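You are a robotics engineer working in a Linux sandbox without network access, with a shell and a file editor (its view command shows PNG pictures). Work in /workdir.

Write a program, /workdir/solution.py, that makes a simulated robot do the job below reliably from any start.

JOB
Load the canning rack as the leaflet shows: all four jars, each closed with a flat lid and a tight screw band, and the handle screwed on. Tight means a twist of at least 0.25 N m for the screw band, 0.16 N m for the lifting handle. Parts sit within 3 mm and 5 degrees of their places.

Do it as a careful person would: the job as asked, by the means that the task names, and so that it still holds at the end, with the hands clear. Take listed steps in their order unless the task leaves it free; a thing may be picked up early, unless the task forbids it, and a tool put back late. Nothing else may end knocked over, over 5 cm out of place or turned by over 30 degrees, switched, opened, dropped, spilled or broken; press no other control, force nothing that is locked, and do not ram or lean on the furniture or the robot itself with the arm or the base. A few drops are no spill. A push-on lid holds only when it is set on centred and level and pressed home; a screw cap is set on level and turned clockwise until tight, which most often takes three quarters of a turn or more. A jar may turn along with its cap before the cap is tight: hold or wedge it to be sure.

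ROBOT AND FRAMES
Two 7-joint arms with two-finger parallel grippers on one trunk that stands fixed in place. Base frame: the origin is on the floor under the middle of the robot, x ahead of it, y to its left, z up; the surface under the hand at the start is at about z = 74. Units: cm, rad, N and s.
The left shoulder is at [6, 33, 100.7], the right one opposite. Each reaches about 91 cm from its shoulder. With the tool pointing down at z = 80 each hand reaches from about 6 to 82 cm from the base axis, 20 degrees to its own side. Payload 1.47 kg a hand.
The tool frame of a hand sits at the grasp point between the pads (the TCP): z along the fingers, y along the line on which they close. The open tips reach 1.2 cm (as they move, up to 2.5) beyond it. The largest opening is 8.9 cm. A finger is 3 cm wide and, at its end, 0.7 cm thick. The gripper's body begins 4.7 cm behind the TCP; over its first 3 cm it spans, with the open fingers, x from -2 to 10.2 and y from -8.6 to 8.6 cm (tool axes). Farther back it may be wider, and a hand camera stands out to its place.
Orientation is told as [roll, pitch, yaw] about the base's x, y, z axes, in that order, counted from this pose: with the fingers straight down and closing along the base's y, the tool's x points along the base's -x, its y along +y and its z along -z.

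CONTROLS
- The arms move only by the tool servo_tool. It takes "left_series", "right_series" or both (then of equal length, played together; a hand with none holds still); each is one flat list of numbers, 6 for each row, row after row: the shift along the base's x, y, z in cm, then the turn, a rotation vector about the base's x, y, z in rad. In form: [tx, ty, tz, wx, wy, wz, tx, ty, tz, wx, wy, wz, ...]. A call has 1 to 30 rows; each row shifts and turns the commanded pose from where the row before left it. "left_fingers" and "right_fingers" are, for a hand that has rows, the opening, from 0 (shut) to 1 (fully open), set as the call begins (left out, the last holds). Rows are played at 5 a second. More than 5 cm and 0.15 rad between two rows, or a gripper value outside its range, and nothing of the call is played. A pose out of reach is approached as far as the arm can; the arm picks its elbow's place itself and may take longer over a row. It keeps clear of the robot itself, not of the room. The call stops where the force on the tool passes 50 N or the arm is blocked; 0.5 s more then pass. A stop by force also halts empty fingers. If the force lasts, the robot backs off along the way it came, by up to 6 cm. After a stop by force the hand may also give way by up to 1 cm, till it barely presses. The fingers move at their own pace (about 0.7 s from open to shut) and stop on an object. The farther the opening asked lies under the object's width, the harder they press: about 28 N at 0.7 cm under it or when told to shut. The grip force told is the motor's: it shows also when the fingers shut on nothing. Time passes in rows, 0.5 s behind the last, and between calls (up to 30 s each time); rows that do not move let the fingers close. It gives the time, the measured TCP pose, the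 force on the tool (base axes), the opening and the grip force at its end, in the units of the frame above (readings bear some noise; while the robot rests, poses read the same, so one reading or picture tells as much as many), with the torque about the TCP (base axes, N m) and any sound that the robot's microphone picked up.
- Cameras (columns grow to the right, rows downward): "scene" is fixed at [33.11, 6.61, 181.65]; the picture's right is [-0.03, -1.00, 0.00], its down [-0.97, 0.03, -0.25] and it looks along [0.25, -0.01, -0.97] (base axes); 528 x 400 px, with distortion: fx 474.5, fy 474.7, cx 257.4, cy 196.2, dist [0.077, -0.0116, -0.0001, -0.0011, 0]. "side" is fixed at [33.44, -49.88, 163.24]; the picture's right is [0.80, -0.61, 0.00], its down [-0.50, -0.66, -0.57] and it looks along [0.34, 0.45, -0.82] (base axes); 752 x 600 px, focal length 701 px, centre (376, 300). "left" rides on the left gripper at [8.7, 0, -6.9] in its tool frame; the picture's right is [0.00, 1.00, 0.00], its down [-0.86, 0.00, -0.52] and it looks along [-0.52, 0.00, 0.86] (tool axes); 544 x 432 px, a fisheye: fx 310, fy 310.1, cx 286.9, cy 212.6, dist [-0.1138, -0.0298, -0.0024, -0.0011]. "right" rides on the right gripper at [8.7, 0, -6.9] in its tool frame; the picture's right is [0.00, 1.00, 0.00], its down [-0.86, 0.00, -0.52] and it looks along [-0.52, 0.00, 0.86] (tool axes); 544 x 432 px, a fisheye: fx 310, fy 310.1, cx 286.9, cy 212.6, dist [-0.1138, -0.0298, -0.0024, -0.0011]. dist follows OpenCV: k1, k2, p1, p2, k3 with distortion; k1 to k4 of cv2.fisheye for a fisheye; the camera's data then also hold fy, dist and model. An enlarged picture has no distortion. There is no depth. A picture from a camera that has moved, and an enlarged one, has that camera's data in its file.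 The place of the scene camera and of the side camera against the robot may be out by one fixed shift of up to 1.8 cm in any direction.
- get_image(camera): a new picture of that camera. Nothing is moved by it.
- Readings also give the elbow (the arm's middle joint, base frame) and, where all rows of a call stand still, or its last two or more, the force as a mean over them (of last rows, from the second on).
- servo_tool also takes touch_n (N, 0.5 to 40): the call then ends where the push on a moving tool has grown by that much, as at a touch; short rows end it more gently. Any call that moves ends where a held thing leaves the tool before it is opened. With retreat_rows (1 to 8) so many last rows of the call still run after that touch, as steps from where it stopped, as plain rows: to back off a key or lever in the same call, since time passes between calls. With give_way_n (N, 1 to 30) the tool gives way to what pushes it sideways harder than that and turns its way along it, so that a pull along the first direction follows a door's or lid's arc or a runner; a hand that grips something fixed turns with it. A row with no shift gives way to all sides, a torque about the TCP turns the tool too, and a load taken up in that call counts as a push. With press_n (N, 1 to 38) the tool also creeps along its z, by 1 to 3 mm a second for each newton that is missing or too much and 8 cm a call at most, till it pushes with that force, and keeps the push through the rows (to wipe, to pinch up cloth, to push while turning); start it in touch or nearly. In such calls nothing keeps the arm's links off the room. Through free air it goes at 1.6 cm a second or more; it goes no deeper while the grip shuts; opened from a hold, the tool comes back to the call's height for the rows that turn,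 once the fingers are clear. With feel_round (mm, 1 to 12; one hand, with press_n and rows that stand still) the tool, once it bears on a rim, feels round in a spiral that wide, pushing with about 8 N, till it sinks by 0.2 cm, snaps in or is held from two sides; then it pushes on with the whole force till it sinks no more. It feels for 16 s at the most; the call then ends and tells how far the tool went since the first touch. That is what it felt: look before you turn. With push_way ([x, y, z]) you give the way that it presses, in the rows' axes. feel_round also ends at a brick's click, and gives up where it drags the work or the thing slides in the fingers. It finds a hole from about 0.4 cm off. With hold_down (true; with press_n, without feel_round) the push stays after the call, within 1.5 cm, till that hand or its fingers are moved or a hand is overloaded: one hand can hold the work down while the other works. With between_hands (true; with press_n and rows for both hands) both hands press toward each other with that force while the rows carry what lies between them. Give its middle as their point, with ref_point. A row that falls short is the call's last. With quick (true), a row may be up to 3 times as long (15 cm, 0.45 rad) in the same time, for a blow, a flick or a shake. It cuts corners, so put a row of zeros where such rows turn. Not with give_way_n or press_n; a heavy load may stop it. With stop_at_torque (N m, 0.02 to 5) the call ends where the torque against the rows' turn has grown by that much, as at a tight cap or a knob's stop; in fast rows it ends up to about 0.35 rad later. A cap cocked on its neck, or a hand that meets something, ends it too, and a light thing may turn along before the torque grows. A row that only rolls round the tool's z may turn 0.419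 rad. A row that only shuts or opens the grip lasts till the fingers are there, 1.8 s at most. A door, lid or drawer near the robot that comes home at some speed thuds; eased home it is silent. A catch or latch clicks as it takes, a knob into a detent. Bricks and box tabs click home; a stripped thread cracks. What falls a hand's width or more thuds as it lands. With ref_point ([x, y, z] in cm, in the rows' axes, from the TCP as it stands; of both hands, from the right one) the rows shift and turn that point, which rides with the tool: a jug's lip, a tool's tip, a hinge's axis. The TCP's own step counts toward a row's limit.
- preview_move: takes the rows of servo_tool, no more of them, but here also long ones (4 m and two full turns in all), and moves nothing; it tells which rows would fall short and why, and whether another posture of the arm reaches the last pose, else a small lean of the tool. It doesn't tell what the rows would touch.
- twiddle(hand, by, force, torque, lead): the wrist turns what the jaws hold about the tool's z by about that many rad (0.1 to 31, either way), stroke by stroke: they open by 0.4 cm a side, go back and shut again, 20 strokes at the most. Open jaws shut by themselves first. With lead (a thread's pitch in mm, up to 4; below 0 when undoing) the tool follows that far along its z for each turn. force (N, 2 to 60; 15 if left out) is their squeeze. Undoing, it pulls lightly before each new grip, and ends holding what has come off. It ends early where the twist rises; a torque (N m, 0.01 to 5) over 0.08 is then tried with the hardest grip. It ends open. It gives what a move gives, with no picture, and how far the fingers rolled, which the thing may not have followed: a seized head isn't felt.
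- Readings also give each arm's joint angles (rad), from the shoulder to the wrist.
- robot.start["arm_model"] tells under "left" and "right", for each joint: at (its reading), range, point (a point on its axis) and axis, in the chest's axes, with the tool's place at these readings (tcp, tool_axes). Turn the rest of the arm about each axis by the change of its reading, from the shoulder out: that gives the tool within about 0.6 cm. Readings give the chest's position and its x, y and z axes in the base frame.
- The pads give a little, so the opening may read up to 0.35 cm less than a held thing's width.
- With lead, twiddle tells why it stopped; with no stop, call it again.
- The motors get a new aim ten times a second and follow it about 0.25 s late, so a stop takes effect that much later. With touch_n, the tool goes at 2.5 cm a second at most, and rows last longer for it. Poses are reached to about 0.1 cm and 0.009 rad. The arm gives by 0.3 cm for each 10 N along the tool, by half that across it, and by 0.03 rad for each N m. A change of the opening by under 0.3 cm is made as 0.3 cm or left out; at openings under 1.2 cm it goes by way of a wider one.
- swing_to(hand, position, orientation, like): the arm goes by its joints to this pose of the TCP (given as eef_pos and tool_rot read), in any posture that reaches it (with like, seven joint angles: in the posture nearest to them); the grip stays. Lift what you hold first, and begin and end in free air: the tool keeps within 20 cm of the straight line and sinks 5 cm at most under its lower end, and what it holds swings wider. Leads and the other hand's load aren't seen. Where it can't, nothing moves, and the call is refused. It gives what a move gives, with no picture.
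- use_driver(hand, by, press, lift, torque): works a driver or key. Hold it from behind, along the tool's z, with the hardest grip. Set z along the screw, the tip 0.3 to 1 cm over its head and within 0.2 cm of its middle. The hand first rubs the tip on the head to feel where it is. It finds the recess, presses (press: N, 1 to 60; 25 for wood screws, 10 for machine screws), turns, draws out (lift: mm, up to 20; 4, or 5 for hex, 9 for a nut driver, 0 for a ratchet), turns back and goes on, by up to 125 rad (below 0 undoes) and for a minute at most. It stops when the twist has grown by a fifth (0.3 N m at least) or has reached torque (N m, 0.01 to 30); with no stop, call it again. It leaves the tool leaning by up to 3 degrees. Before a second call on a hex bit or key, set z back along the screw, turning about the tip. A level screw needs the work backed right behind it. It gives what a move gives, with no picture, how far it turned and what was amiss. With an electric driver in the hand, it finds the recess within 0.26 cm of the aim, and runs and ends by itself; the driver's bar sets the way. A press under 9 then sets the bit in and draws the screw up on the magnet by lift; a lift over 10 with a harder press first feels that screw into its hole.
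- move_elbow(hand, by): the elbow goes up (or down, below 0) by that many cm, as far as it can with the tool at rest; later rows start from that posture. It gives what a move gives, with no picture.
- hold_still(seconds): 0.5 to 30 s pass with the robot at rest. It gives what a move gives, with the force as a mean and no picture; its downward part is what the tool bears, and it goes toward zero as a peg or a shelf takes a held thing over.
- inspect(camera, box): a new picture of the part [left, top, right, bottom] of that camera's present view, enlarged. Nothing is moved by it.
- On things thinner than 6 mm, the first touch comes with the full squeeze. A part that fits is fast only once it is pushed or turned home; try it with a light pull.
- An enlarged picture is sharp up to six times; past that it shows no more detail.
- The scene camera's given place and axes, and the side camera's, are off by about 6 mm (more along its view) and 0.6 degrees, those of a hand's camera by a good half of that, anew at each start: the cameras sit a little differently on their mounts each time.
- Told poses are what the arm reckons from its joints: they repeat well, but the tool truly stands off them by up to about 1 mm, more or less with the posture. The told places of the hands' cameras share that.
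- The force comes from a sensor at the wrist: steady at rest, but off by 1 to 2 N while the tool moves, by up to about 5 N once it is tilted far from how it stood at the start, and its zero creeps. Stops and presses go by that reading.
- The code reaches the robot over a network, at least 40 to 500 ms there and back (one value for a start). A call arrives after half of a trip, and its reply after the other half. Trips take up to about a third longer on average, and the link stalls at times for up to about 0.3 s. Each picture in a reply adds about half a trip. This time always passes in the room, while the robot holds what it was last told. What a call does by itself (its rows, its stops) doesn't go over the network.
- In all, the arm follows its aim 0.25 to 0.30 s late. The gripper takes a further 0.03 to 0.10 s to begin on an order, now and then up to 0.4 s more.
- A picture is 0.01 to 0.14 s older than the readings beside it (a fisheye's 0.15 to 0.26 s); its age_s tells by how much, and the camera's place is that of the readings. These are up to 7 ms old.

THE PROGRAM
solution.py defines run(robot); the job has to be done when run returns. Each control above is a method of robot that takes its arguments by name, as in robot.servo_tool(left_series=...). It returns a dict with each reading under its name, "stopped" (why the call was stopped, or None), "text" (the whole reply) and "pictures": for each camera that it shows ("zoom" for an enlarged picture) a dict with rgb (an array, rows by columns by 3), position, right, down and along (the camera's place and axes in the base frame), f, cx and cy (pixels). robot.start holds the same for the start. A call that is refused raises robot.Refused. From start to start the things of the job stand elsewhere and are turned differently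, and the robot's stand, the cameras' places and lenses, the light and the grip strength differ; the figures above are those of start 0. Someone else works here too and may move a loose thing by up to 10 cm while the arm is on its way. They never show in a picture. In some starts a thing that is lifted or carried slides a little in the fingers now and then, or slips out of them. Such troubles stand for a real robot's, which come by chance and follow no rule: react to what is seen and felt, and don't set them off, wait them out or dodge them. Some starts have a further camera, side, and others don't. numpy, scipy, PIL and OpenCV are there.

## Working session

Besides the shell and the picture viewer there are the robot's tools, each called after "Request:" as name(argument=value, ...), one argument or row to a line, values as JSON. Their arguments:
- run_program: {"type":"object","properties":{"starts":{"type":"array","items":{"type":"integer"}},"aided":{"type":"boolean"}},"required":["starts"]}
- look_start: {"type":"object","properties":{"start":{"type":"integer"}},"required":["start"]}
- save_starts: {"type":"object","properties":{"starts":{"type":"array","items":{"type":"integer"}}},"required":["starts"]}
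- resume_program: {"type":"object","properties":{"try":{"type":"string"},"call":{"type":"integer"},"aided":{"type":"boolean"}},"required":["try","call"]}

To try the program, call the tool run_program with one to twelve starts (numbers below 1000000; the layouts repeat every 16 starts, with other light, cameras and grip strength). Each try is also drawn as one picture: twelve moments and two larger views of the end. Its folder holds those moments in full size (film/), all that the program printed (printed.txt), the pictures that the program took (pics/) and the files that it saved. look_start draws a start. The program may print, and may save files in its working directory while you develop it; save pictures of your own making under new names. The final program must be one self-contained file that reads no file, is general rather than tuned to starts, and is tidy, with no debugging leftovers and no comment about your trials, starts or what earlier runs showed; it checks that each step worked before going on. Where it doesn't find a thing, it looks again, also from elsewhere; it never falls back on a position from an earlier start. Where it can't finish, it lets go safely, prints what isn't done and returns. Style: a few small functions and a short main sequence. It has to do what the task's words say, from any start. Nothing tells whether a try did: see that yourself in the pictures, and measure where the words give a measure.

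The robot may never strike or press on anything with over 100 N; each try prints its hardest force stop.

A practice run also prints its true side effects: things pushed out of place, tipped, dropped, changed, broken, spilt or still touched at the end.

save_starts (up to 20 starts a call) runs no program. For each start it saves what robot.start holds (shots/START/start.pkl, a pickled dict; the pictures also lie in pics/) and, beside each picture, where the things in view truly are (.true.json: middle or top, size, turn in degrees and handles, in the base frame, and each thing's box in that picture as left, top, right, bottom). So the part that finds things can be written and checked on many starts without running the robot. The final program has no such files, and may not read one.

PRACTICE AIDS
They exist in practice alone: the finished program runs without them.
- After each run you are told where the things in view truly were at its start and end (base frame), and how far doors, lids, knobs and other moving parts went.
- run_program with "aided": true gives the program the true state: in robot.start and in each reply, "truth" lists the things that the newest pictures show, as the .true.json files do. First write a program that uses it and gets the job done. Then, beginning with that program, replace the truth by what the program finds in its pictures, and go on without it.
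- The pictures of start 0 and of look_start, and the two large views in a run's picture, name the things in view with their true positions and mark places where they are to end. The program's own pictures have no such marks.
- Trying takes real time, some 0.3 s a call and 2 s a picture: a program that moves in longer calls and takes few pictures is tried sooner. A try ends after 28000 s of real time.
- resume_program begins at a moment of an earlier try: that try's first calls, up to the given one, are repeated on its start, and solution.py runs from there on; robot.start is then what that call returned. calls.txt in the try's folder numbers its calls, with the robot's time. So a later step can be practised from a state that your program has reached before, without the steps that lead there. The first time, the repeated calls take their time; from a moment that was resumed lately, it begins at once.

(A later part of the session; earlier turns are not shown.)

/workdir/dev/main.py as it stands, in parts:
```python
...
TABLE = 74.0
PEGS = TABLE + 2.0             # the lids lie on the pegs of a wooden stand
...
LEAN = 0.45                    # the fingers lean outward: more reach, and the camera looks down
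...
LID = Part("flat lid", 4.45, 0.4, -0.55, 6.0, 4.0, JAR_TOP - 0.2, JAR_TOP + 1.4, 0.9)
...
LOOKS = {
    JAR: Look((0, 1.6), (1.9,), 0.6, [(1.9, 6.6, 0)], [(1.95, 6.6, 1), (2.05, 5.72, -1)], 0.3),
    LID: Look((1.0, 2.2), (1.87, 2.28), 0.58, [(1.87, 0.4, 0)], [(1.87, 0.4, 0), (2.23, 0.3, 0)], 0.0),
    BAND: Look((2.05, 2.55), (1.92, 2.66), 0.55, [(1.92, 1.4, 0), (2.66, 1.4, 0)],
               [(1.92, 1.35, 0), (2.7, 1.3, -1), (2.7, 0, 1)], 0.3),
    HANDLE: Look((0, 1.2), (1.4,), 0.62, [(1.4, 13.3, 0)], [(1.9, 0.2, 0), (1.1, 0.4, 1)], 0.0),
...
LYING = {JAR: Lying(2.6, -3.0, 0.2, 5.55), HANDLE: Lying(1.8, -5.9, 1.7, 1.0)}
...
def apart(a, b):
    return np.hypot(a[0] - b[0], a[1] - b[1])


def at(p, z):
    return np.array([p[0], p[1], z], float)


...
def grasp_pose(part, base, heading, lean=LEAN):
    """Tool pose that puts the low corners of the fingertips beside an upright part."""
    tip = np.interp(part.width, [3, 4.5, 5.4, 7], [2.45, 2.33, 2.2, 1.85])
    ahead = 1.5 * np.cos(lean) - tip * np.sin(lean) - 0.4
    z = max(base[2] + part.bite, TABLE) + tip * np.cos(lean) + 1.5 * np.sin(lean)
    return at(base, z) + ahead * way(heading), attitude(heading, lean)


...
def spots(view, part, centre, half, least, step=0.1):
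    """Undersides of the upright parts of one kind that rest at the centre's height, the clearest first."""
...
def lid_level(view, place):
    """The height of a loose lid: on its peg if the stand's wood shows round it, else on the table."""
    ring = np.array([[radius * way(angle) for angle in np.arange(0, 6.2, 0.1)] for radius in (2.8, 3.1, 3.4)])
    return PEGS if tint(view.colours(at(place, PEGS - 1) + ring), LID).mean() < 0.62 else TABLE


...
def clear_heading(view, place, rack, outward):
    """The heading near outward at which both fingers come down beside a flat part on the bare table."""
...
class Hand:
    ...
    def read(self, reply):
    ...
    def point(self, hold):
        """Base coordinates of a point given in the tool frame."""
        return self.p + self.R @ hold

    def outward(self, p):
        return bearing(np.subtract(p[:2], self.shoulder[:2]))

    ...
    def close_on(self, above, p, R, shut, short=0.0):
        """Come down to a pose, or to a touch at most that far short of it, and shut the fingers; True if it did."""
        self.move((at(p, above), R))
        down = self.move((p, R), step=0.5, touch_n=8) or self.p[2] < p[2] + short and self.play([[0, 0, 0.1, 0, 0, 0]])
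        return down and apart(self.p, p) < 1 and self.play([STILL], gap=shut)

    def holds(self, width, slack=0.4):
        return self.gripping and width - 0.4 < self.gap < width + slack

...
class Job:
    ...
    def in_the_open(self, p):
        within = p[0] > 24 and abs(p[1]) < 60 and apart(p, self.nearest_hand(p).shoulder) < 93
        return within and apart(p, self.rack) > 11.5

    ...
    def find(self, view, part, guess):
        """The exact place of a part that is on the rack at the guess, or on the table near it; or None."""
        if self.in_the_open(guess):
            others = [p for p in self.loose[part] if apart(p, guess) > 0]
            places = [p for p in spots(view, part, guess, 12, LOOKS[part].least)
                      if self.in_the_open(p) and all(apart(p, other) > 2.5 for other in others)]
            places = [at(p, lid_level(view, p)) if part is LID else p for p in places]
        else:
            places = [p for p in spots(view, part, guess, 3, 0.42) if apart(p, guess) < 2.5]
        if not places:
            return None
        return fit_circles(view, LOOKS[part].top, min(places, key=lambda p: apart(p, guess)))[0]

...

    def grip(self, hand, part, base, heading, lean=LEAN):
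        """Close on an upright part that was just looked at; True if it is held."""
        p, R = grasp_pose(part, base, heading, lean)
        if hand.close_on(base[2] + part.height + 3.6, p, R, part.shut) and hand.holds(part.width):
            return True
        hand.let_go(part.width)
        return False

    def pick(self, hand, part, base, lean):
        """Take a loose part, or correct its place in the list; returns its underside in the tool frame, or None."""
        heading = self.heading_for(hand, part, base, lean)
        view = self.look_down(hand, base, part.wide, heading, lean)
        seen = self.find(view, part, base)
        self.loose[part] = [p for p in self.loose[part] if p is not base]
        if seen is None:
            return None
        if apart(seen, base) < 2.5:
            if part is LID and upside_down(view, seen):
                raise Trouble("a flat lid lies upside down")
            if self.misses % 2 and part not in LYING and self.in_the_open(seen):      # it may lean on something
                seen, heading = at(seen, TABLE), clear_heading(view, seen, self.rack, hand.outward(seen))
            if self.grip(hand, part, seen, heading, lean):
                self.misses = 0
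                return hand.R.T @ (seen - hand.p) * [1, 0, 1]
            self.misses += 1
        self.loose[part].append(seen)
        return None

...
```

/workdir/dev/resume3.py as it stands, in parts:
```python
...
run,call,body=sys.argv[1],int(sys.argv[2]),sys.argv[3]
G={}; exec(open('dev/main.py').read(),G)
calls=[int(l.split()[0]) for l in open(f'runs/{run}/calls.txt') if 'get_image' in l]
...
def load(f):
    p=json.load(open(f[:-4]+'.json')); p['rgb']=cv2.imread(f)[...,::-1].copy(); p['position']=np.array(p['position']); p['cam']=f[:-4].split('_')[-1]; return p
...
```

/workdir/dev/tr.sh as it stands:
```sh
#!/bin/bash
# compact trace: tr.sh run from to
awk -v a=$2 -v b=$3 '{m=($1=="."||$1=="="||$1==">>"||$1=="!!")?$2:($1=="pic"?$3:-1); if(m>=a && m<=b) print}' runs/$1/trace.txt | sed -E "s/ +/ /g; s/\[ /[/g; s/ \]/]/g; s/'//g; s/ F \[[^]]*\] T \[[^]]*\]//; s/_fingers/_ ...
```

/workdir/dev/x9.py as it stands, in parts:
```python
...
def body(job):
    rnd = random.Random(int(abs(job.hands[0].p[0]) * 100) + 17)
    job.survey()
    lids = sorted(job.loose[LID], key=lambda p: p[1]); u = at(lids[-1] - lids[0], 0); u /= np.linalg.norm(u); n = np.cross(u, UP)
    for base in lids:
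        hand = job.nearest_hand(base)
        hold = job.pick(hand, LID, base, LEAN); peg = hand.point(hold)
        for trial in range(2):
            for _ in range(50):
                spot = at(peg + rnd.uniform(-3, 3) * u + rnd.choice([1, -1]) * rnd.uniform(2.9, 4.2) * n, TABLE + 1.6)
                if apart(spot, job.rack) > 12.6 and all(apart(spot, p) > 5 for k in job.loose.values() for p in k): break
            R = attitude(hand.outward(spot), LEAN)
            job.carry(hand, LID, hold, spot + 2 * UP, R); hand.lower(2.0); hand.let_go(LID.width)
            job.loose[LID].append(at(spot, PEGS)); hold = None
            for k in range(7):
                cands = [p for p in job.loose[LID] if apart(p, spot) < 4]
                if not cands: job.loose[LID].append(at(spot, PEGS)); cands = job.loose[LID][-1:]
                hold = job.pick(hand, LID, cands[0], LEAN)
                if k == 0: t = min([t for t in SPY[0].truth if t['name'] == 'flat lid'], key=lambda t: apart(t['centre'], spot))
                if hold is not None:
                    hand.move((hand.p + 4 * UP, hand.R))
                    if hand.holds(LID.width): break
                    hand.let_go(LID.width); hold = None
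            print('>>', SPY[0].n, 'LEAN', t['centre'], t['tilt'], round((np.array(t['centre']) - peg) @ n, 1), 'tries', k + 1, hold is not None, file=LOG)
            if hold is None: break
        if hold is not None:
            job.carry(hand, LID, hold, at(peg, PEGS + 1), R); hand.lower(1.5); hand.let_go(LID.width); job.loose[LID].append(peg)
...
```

```bash
cd /workdir && f(){ dev/tr.sh $1 $2 $3 | grep -vE 'find_rack|pick' | sed -E 's/ q \[[^]]*\]//' | cut -c1-130; }; f 059_start0 27 49 | head -34; echo; f 059_start0 62 76; echo; f 059_start5 48 71 | head -30
```

```text
 . 27 servo r [right_f] [51.94 -7.02 78.23] [-0. 0.45 -2.62] 4.47 19.2 
 = 27 grip right LID [52.04 -6.94 76.] 0.525 0.450 -> True 
 . 28 servo r [] [48.04 -8.4 79.74] [-0. 0.45 -2.62] 4.47 18.6 
 . 29 servo r [touch_n] [48.05 -8.38 77.79] [-0. 0.45 -2.62] 4.47 18.8 
 . 30 servo r [right_f] [48.04 -8.39 80.84] [0. 0.45 -2.62] 5.72 0.1 
 . 31 servo r [right_f] [43.92 -10.88 87.45] [0. 0.45 -2.61] 6.05 0.1 
 = 32 find LID [48.09 -8.38 76.] -> [48.03 -8.4 74.] err [0.03 -0. -0.3]
 . 33 servo r [] [47.99 -8.38 77.97] [0. 0.45 -2.61] 6.05 0.0 
 . 34 servo r [touch_n] [47.98 -8.43 76.75] [0. 0.45 -2.62] 6.05 0.0 
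 . 35 servo r [right_f] [48.11 -8.45 76.96] [0. 0.45 -2.62] 4.4 18.2 
 = 35 grip right LID [48.03 -8.4 74.] 0.529 0.450 -> True 
 . 36 servo r [] [47.95 -8.37 80.77] [-0. 0.45 -2.62] 4.0 0.1 stopped in row 2 (right hand): the held thing left the tool;
 !! 36 servo_tool stopped in row 2 (right hand): the held thing left the tool; the commanded pose is now the measured one
 . 37 servo r [right_f] [47.94 -8.39 83.75] [-0. 0.45 -2.62] 5.72 0.1 
 . 38 servo r [right_f] [43.92 -10.81 87.49] [0. 0.45 -2.61] 6.0 0.1 
 = 39 find LID [48.09 -8.38 76.] -> None 
 . 40 servo r [right_f] [43.94 -10.8 87.49] [0. 0.45 -2.61] 6.0 0.1 
 = 41 find LID [48.09 -8.38 76.] -> None 
 . 42 servo r [right_f] [43.89 -10.84 87.58] [0. 0.44 -2.61] 6.0 0.1 
 = 43 find LID [48.09 -8.38 76.] -> None 
 . 44 servo r [right_f] [43.9 -10.84 87.47] [-0. 0.45 -2.61] 6.0 0.0 
 = 45 find LID [48.09 -8.38 76.] -> None 
 . 46 servo r [right_f] [44. -10.85 87.48] [0. 0.45 -2.61] 6.0 0.1 
 = 47 find LID [48.09 -8.38 76.] -> None 
 . 48 servo r [right_f] [43.87 -10.75 87.55] [0. 0.45 -2.61] 6.0 0.1 
 = 49 find LID [48.09 -8.38 76.] -> None 
>> 49 LEAN [48.0, -8.4, 74.5] 11 -4.0 tries 7 False

 . 62 servo l [] [49.13 4.52 79.94] [-0. 0.45 1.8] 6.0 0.1 
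 . 63 servo l [touch_n] [49.15 4.58 78.26] [0.01 0.45 1.81] 6.0 0.1 
 . 64 servo l [left_f] [49.14 4.58 78.27] [0.01 0.45 1.81] 4.0 0.1 
 . 65 servo l [left_f] [49.23 4.6 81.25] [0. 0.45 1.81] 5.72 0.0 
 = 65 grip left LID [49.15 4.49 76.] -1.336 0.450 -> False 
 . 66 servo l [left_f] [47.94 9.19 87.53] [0. 0.45 1.81] 6.05 0.1 
 = 67 find LID [49.15 4.49 76.] -> [49.16 4.47 76.] err [0.26 -0.23 1.5]
 = 67 clear_heading [49.16 4.47 76.] [69.52 8.23 74.9] -0.584 -> 0.016 
 . 68 servo l [] [49.18 4.45 77.99] [0. 0.45 -3.13] 6.0 0.1 
 . 69 servo l [touch_n] [49.13 4.19 77.56] [0.01 0.45 -3.12] 6.05 0.0 stopped in row 4 (left hand): the force on the tool changed 
 . 70 servo l [left_f] [49.07 4.2 80.48] [0.01 0.45 -3.12] 6.05 0.1 
 = 70 grip left LID [49.16 4.47 74.] 0.016 0.450 -> False 
 . 71 servo l [left_f] [48.13 9.21 87.54] [-0. 0.45 1.81] 6.0 0.1 
 = 72 find LID [49.16 4.47 74.] -> [49.16 4.47 76.] err [0.26 -0.23 1.5]
 . 73 servo l [] [49.12 4.49 79.95] [0. 0.45 1.81] 6.0 0.0 
 . 74 servo l [touch_n] [49.22 4.55 78.22] [0. 0.45 1.81] 6.0 0.1 
 . 75 servo l [left_f] [49.22 4.55 78.23] [0. 0.45 1.81] 4.05 0.0 
 . 76 servo l [left_f] [49.19 4.53 81.24] [0. 0.44 1.81] 5.72 0.1 
 = 76 grip left LID [49.16 4.47 76.] -1.334 0.450 -> False 

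 . 48 servo r [touch_n] [50.42 -17.02 78.95] [-0.01 0.45 -2.85] 4.43 18.8 stopped in row 8 (right hand): the force on the tool cha
 . 49 servo r [right_f] [50.36 -17.08 82.01] [-0.01 0.45 -2.85] 5.71 0.1 
 . 50 servo r [right_f] [46.52 -12.7 87.54] [0. 0.45 -2.4] 6.05 0.1 
 = 51 find LID [50.06 -9.48 76.] -> [50.5 -9.56 76.] err [-0.1 -0.06 -0.]
 . 52 servo r [] [50.45 -9.7 79.88] [0. 0.45 -2.4] 6.05 0.0 
 . 53 servo r [touch_n] [50.43 -9.61 78.28] [-0. 0.45 -2.41] 6.05 0.1 
 . 54 servo r [right_f] [50.42 -9.61 78.28] [-0. 0.45 -2.41] 4.47 18.2 
 = 54 grip right LID [50.5 -9.56 76.] 0.741 0.450 -> True 
 . 55 servo r [] [46.9 -10.08 79.89] [0.01 0.45 -2.62] 4.47 18.6 
 . 56 servo r [touch_n] [46.92 -10.07 77.99] [0.01 0.45 -2.62] 4.47 18.6 
 . 57 servo r [right_f] [46.85 -10.14 80.85] [0.01 0.45 -2.62] 5.75 0.0 
 . 58 servo r [right_f] [42.29 -8.9 87.55] [-0.01 0.45 2.9] 6.09 0.1 
 = 59 find LID [46.95 -10.07 76.] -> None 
 . 60 servo r [right_f] [42.29 -8.88 87.45] [0. 0.45 2.9] 6.09 0.0 
 = 61 find LID [46.95 -10.07 76.] -> None 
 . 62 servo r [right_f] [42.15 -8.95 87.5] [-0.01 0.45 2.91] 6.09 0.0 
 = 63 find LID [46.95 -10.07 76.] -> None 
 . 64 servo r [right_f] [42.27 -8.89 87.5] [0. 0.45 2.9] 6.09 0.0 
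 = 65 find LID [46.95 -10.07 76.] -> None 
 . 66 servo r [right_f] [42.27 -8.9 87.5] [0. 0.45 2.9] 6.09 0.1 
 = 67 find LID [46.95 -10.07 76.] -> None 
 . 68 servo r [right_f] [42.28 -8.98 87.51] [-0. 0.44 2.91] 6.09 0.0 
 = 69 find LID [46.95 -10.07 76.] -> None 
 . 70 servo r [right_f] [42.27 -8.95 87.51] [0. 0.45 2.9] 6.09 0.1 
 = 71 find LID [46.95 -10.07 76.] -> None 
>> 71 LEAN [46.0, -10.2, 74.4] 6 -4.5 tries 7 False
```

```bash
cd /workdir && python3 - <<'E'
import pickle,cv2,numpy as np
T=[]
for run,ns in (('059_start0',(33,45,70)),('059_start5',(55,68,135)),('059_start7',(72,90)),('059_start14',(145,))):
    L=pickle.load(open(f'runs/{run}/log.pkl','rb'))
    for n in ns:
        q=min([q for q in L if q['cam'] in('left','right')],key=lambda q:abs(q['n']-n))
        im=cv2.imdecode(q['rgb'],1)[...,::-1].copy()
        im=im[70:310,165:405]
        im=cv2.resize(im,(400,400),interpolation=cv2.INTER_CUBIC)
        cv2.putText(im,f"{run} {q['n']}",(5,18),0,.6,(0,255,255),2);T.append(im)
cv2.imwrite('v/a.png',np.vstack([np.hstack(T[i:i+3]) for i in range(0,9,3)]))
E
```

```text
(no output)
```

View /workdir/v/a.png

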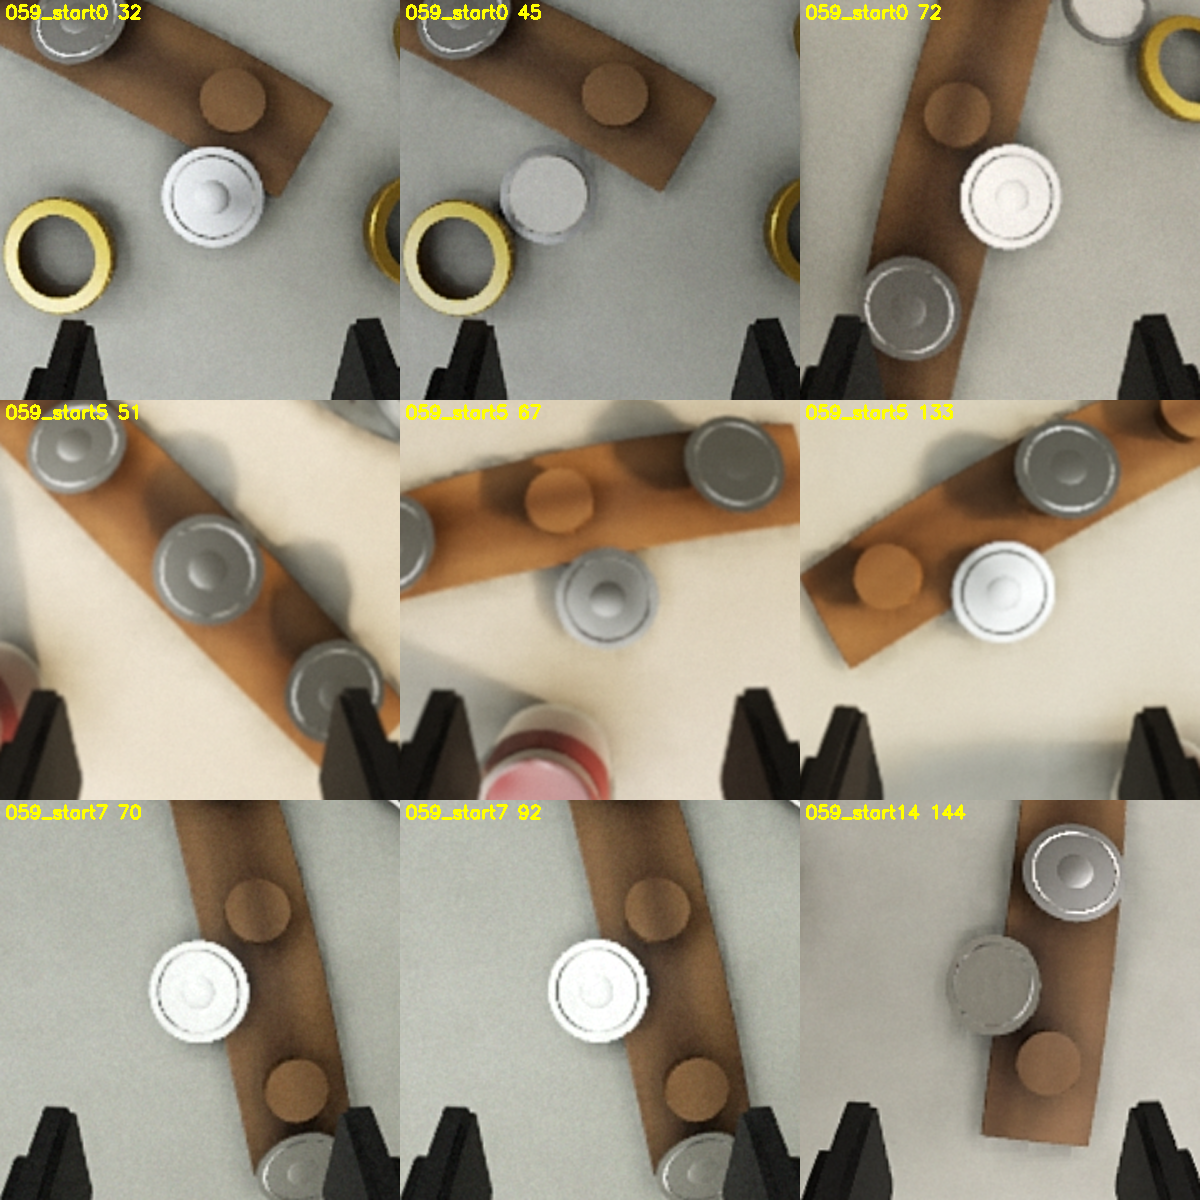

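```bash
cd /workdir && python3 - <<'E'
s=open('dev/main.py').read()
def rep(old,new):
    global s
    assert s.count(old)==1,(s.count(old),old)
    s=s.replace(old,new)
rep('''            others = [p for p in self.loose[part] if apart(p, guess) > 0]
            places = [p for p in spots(view, part, guess, 12, LOOKS[part].least)
                      if self.in_the_open(p) and all(apart(p, other) > 2.5 for other in others)]
            places = [at(p, lid_level(view, p)) if part is LID else p for p in places]
''','''            others, places = [p for p in self.loose[part] if apart(p, guess) > 0], []
            for level in (PEGS, TABLE) if part is LID else (TABLE,):
                places = places or [p for p in spots(view, part, at(guess, level), 12, LOOKS[part].least)
                                    if self.in_the_open(p) and all(apart(p, other) > 2.5 for other in others)]
            places = [at(p, lid_level(view, p)) if part is LID else p for p in places]
''')
rep('''    def grip(self, hand, part, base, heading, lean=LEAN):
        """Close on an upright part that was just looked at; True if it is held."""
        p, R = grasp_pose(part, base, heading, lean)
        if hand.close_on(base[2] + part.height + 3.6, p, R, part.shut) and hand.holds(part.width):
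''','''    def grip(self, hand, part, base, heading, lean=LEAN, short=0.0):
        """Close on an upright part that was just looked at; True if it is held."""
        p, R = grasp_pose(part, base, heading, lean)
        if hand.close_on(base[2] + part.height + 3.6, p, R, part.shut, short) and hand.holds(part.width):
''')
rep('''            if self.misses % 2 and part not in LYING and self.in_the_open(seen):      # it may lean on something
                seen, heading = at(seen, TABLE), clear_heading(view, seen, self.rack, hand.outward(seen))
            if self.grip(hand, part, seen, heading, lean):
''','''            fallen = part is LID and self.in_the_open(seen) and (seen[2] < PEGS - 1 or self.misses % 2 == 1)
            if fallen:
                seen, heading = at(seen, TABLE), clear_heading(view, seen, self.rack, hand.outward(seen))
            if self.grip(hand, part, seen, heading, lean, short=1.1 * fallen):
''')
open('dev/main.py','w').write(s)
x=open('dev/x9.py').read()
x=x.replace("        hold = job.pick(hand, LID, base, LEAN); peg = hand.point(hold)\n","        job.misses = 0; hold = job.pick(hand, LID, base, LEAN)\n        if hold is None: continue\n        peg = hand.point(hold)\n")
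x=x.replace("rnd.uniform(2.9, 4.2)","rnd.uniform(2.7, 4.0)")
open('dev/x9.py','w').write(x)
E
awk 'length>120' dev/main.py; cat dev/main.py dev/wrap.py dev/x9.py > solution.py; python3 -m py_compile solution.py && echo ok
```

```text
ok
```

Request:
run_program(
  starts=[0,5,7,14],
  aided=true,
)

```text
start 0: the program ran to its end; ended at 236 s after 138 calls; force stops 0; side effects: none; picture: runs/060_start0/film.png
truly, at the start (base frame, cm): canning rack middle [69.5, 8.1, 75.4], turned 105.0 degrees; canning jar middle [70.3, 33.3, 77.3], turned -16.0 degrees; flat lid middle [52.0, 17.0, 76.2], turned -90.0 degrees; canning jar middle [66.4, 25.3, 77.3], turned -177.0 degrees; flat lid middle [52.0, 9.0, 76.2], turned -90.0 degrees; canning jar middle [79.8, 46.5, 77.3], turned 151.0 degrees; flat lid middle [52.0, 1.0, 76.2], turned -90.0 degrees; canning jar middle [86.8, 34.0, 77.3], turned 166.0 degrees; flat lid middle [52.0, -7.0, 76.2], turned -90.0 degrees; screw band middle [61.1, -14.5, 74.7], turned -176.0 degrees; screw band middle [80.7, -21.1, 74.7], turned -177.0 degrees; screw band middle [42.1, -3.6, 74.7], turned 98.0 degrees; screw band middle [51.7, -17.6, 74.7], turned 9.0 degrees; lifting handle middle [63.0, -36.6, 75.7], turned 157.0 degrees; lid stand middle [52.0, 5.0, 75.0], turned -90.0 degrees
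truly, at the end (base frame, cm): canning rack middle [69.5, 8.1, 75.4], turned 105.0 degrees; canning jar middle [70.3, 33.3, 77.3], turned -16.0 degrees; flat lid middle [52.2, 17.7, 76.2], turned -134.0 degrees; canning jar middle [66.4, 25.3, 77.3], turned -177.0 degrees; flat lid middle [56.5, 7.2, 74.5], turned -102.0 degrees; canning jar middle [79.8, 46.5, 77.3], turned 151.0 degrees; flat lid middle [52.2, 1.7, 76.2], turned -141.0 degrees; canning jar middle [86.8, 34.0, 77.3], turned 166.0 degrees; flat lid middle [52.1, -6.9, 76.2], turned -45.0 degrees; screw band middle [61.1, -14.5, 74.7], turned -176.0 degrees; screw band middle [80.7, -21.1, 74.7], turned -177.0 degrees; screw band middle [42.1, -3.6, 74.7], turned 98.0 degrees; screw band middle [51.7, -17.6, 74.7], turned 9.0 degrees; lifting handle middle [63.0, -36.6, 75.7], turned 157.0 degrees
DONE 135

start 5: the program ran to its end; ended at 198 s after 121 calls; force stops 0; side effects: none; picture: runs/060_start5/film.png
truly, at the start (base frame, cm): canning rack middle [70.4, -6.7, 75.4], turned -2.0 degrees; canning jar middle [60.3, 16.3, 77.3], turned 67.0 degrees; flat lid middle [49.9, 6.7, 76.2], turned -90.0 degrees; canning jar middle [65.0, 29.3, 77.3], turned 100.0 degrees; flat lid middle [50.0, -1.3, 76.2], turned -90.0 degrees; canning jar middle [39.3, -5.8, 77.3], turned 139.0 degrees; flat lid middle [50.0, -9.3, 76.2], turned -90.0 degrees; canning jar middle [75.1, 17.2, 77.3], turned -9.0 degrees; flat lid middle [50.0, -17.3, 76.2], turned -90.0 degrees; screw band middle [55.8, -36.1, 74.7], turned 65.0 degrees; screw band middle [66.3, -31.4, 74.7], turned -62.0 degrees; screw band middle [79.4, -28.9, 74.7], turned 76.0 degrees; screw band middle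 [55.2, -27.1, 74.7], turned 150.0 degrees; lifting handle middle [80.4, -44.7, 75.7], turned 102.0 degrees; lid stand middle [50.0, -5.3, 75.0], turned -90.0 degrees
truly, at the end (base frame, cm): canning rack middle [70.4, -6.7, 75.4], turned -2.0 degrees; canning jar middle [60.3, 16.3, 77.3], turned 67.0 degrees; flat lid middle [50.9, 7.5, 76.2], turned -90.0 degrees; canning jar middle [65.0, 29.3, 77.3], turned 100.0 degrees; flat lid middle [50.2, -0.9, 76.2], turned -45.0 degrees; canning jar middle [39.2, -5.9, 77.3], turned 139.0 degrees; flat lid middle [47.4, -6.5, 74.5], turned -31.0 degrees; canning jar middle [75.1, 17.2, 77.3], turned -9.0 degrees; flat lid middle [50.9, -16.9, 76.2], turned -53.0 degrees; screw band middle [55.8, -36.1, 74.7], turned 65.0 degrees; screw band middle [66.3, -31.4, 74.7], turned -62.0 degrees; screw band middle [79.4, -28.9, 74.7], turned 76.0 degrees; screw band middle [55.2, -27.1, 74.7], turned 150.0 degrees; lifting handle middle [80.4, -44.7, 75.7], turned 102.0 degrees
DONE 118

start 7: the program ran to its end; ended at 254 s after 159 calls; force stops 0; side effects: none; picture: runs/060_start7/film.png
truly, at the start (base frame, cm): canning rack middle [70.9, 4.4, 75.4], turned 176.0 degrees; canning jar middle [42.0, 18.9, 77.3], turned -108.0 degrees; flat lid middle [55.0, 8.4, 76.2], turned -95.0 degrees; canning jar middle [78.0, 31.0, 77.3], turned -52.0 degrees; flat lid middle [54.3, 0.4, 76.2], turned -95.0 degrees; canning jar middle [54.8, 20.8, 77.3], turned -174.0 degrees; flat lid middle [53.6, -7.6, 76.2], turned -95.0 degrees; canning jar middle [65.8, 26.7, 77.3], turned 51.0 degrees; flat lid middle [52.8, -15.5, 76.2], turned -95.0 degrees; screw band middle [70.8, -27.8, 74.7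], turned -154.0 degrees; screw band middle [55.5, -26.4, 74.7], turned 24.0 degrees; screw band middle [74.9, -16.3, 74.7], turned -102.0 degrees; screw band middle [91.2, -36.8, 74.7], turned 163.0 degrees; lifting handle middle [53.2, -39.1, 75.7], turned 40.0 degrees; lid stand middle [53.9, -3.6, 75.0], turned -95.0 degrees
truly, at the end (base frame, cm): canning rack middle [70.9, 4.4, 75.4], turned 176.0 degrees; canning jar middle [42.0, 18.9, 77.3], turned -108.0 degrees; flat lid middle [55.2, 8.8, 76.2], turned -97.0 degrees; canning jar middle [78.0, 31.0, 77.3], turned -52.0 degrees; flat lid middle [58.3, -1.8, 74.5], turned -78.0 degrees; canning jar middle [54.8, 20.8, 77.3], turned -174.0 degrees; flat lid middle [53.6, -7.5, 76.2], turned -53.0 degrees; canning jar middle [65.8, 26.7, 77.3], turned 51.0 degrees; flat lid middle [49.8, -14.0, 74.6], turned -55.0 degrees; screw band middle [70.8, -27.8, 74.7], turned -154.0 degrees; screw band middle [55.5, -26.4, 74.7], turned 24.0 degrees; screw band middle [74.9, -16.3, 74.7], turned -102.0 degrees; screw band middle [91.2, -36.8, 74.7], turned 163.0 degrees; lifting handle middle [53.2, -39.1, 75.7], turned 40.0 degrees
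DONE 156

start 14: the program ran to its end; ended at 210 s after 124 calls; force stops 0; side effects: none; picture: runs/060_start14/film.png
truly, at the start (base frame, cm): canning rack middle [67.3, 3.4, 75.4], turned -88.0 degrees; canning jar middle [80.1, 25.0, 77.3], turned -8.0 degrees; flat lid middle [43.9, 20.4, 76.2], turned -73.0 degrees; canning jar middle [61.6, 20.5, 77.3], turned -173.0 degrees; flat lid middle [46.2, 12.8, 76.2], turned -73.0 degrees; canning jar middle [71.4, 23.5, 77.3], turned 103.0 degrees; flat lid middle [48.5, 5.1, 76.2], turned -73.0 degrees; canning jar middle [68.8, 36.1, 77.3], turned 70.0 degrees; flat lid middle [50.8, -2.6, 76.2], turned -73.0 degrees; screw band middle [49.3, -29.1, 74.7], turned 52.0 degrees; screw band middle [77.6, -12.3, 74.7], turned 68.0 degrees; screw band middle [84.2, -23.2, 74.7], turned 118.0 degrees; screw band middle [61.7, -27.6, 74.7], turned 160.0 degrees; lifting handle middle [64.8, -17.8, 75.7], turned -170.0 degrees; lid stand middle [47.4, 8.9, 75.0], turned -73.0 degrees
truly, at the end (base frame, cm): canning rack middle [67.3, 3.4, 75.4], turned -88.0 degrees; canning jar middle [80.1, 25.0, 77.3], turned -8.0 degrees; flat lid middle [45.7, 17.5, 75.3], turned -75.0 degrees; canning jar middle [61.6, 20.5, 77.3], turned -173.0 degrees; flat lid middle [46.5, 12.5, 76.2], turned 156.0 degrees; canning jar middle [71.4, 23.5, 77.3], turned 103.0 degrees; flat lid middle [48.7, 4.3, 76.2], turned -155.0 degrees; canning jar middle [68.8, 36.1, 77.3], turned 70.0 degrees; flat lid middle [52.0, -3.0, 76.2], turned -36.0 degrees; screw band middle [49.3, -29.1, 74.7], turned 52.0 degrees; screw band middle [77.6, -12.3, 74.7], turned 68.0 degrees; screw band middle [84.2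, -23.2, 74.7], turned 118.0 degrees; screw band middle [61.7, -27.6, 74.7], turned 160.0 degrees; lifting handle middle [64.8, -17.8, 75.7], turned -170.0 degrees
DONE 121
```

```bash
cd /workdir && for s in 0 5 7 14; do echo "== $s"; grep -E 'LEAN|Trouble:|Error' runs/060_start$s/trace.txt | sed -E 's/ +/ /g' | cut -c1-200; done
```

```text
== 0
>> 36 LEAN [48.1, -8.5, 74.5] 12 -4.0 tries 1 True
>> 45 LEAN [48.5, -4.1, 74.6] 13 -3.6 tries 1 True
>> 64 LEAN [55.9, 2.8, 74.6] 12 3.7 tries 1 True
>> 75 LEAN [47.3, 1.3, 74.2] 0 -4.9 tries 2 True
>> 92 LEAN [48.2, 9.1, 74.5] 11 -3.9 tries 1 True
>> 109 LEAN [56.5, 7.2, 74.5] 10 4.4 tries 7 False
>> 123 LEAN [55.7, 15.6, 74.6] 13 3.5 tries 1 True
>> 132 LEAN [56.9, 18.9, 74.4] 6 4.7 tries 1 True
== 5
>> 36 LEAN [46.2, -18.7, 74.6] 12 -4.0 tries 1 True
>> 45 LEAN [53.4, -19.0, 74.6] 14 3.2 tries 1 True
>> 62 LEAN [45.3, -9.6, 74.4] 6 -4.7 tries 1 True
>> 71 LEAN [46.2, -8.8, 74.6] 12 -3.8 tries 1 True
>> 94 LEAN [46.4, 1.6, 74.6] 12 -3.6 tries 2 True
>> 111 LEAN [46.4, -4.0, 74.5] 12 -3.8 tries 3 True
== 7
>> 36 LEAN [48.9, -16.6, 74.5] 12 -3.7 tries 1 True
>> 45 LEAN [48.3, -14.8, 74.4] 6 -4.5 tries 1 True
>> 68 LEAN [50.4, -5.0, 74.6] 13 -3.3 tries 2 True
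>> 103 LEAN [49.8, -10.2, 74.6] 12 -3.5 tries 5 True
>> 130 LEAN [58.3, -1.8, 74.5] 12 4.0 tries 7 False
>> 144 LEAN [51.3, 11.4, 74.5] 11 -3.9 tries 1 True
>> 153 LEAN [51.4, 10.7, 74.6] 12 -3.8 tries 1 True
== 14
>> 36 LEAN [54.6, -1.4, 74.5] 11 3.9 tries 1 True
>> 45 LEAN [55.3, -4.0, 74.5] 11 3.9 tries 1 True
>> 64 LEAN [51.4, 8.6, 74.5] 11 3.8 tries 1 True
>> 79 LEAN [50.5, 8.2, 74.6] 14 2.8 tries 2 True
>> 102 LEAN [43.4, 11.8, 75.0] 27 -3.3 tries 2 True
>> 116 LEAN [48.4, 17.0, 74.7] 15 3.0 tries 3 True
```

```bash
cd /workdir && cp dev/main.py dev/main_060.py && cat dev/main.py dev/wrap.py > solution.py && python3 -m py_compile solution.py; cat dev/summ.py | head -40
```

```text
import sys,glob,re,ast,numpy as np
for d in sorted(glob.glob(f'runs/{sys.argv[1]}_*'),key=lambda d:int(d.split('start')[1])):
    T=open(d+'/trace.txt').read(); L=T.split('\n')
    tw=[re.search(r'-> (\S+)',l).group(1)[1:4] for l in L if re.match(r'  = \d+ twist',l)]
    ev=[]
    last=''
    for l in L:
        if l.startswith('>>'):
            w=l.split()
            if w[2]=='install': last=w[3][0]+w[4]
            if w[2] in('set_down','lift'): ev.append(w[2][:4]+':'+last)
        if '!!' in l:
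            k=[x for x in ('left the tool','reach','thud','click','crack','blocked','passed','joint limit','heard') if x in l]
            ev.append(f"{k[0].split()[0].upper() if k else '?'}@{l.split()[1]}:{last}")
        if 'feel_round' in l: ev.append('feel:'+last)
        if re.match(r'  = \d+ (grip|place|calibrate).*False',l) or re.match(r'  = \d+ find .*-> None',l): ev.append('no'+l.split()[2]+'@'+l.split()[1]+':'+last)
    E=[ast.literal_eval(l[4:]) for l in L if l.startswith('END')]
    s=''
    if E:
        g=lambda n:[t for t in E if t['name']==n]
        rk=g('canning rack')[0]; c=np.array(rk['centre'][:2]); y=np.radians(rk['yaw'])
        cups=[c+6.63*np.array([np.cos(y+np.pi/4+k*np.pi/2),np.sin(y+np.pi/4+k*np.pi/2)]) for k in range(4)]
        for n,z,pl in (('canning jar',78.2,cups),('flat lid',81.5,cups),('screw band',81.2,cups),('lifting handle',81.6,[c])):
            ts=g(n); e=max([min(np.linalg.norm(np.array(t['centre'][:2])-q) for q in pl) for t in ts]+[0]); dz=max([abs(t['centre'][2]-z) for t in ts]+[0]); ti=max([t['tilt'] for t in ts]+[0])
            s+=f" {len(ts)}:{e:.2f}"+(f" dz{dz:.1f}" if dz>.05 else '')+(f" t{ti}" if ti else '')
    print(d[5:],'DONE' if '\nDONE' in T else 'FAILED',s,'|',*tw,'|',*ev)
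```

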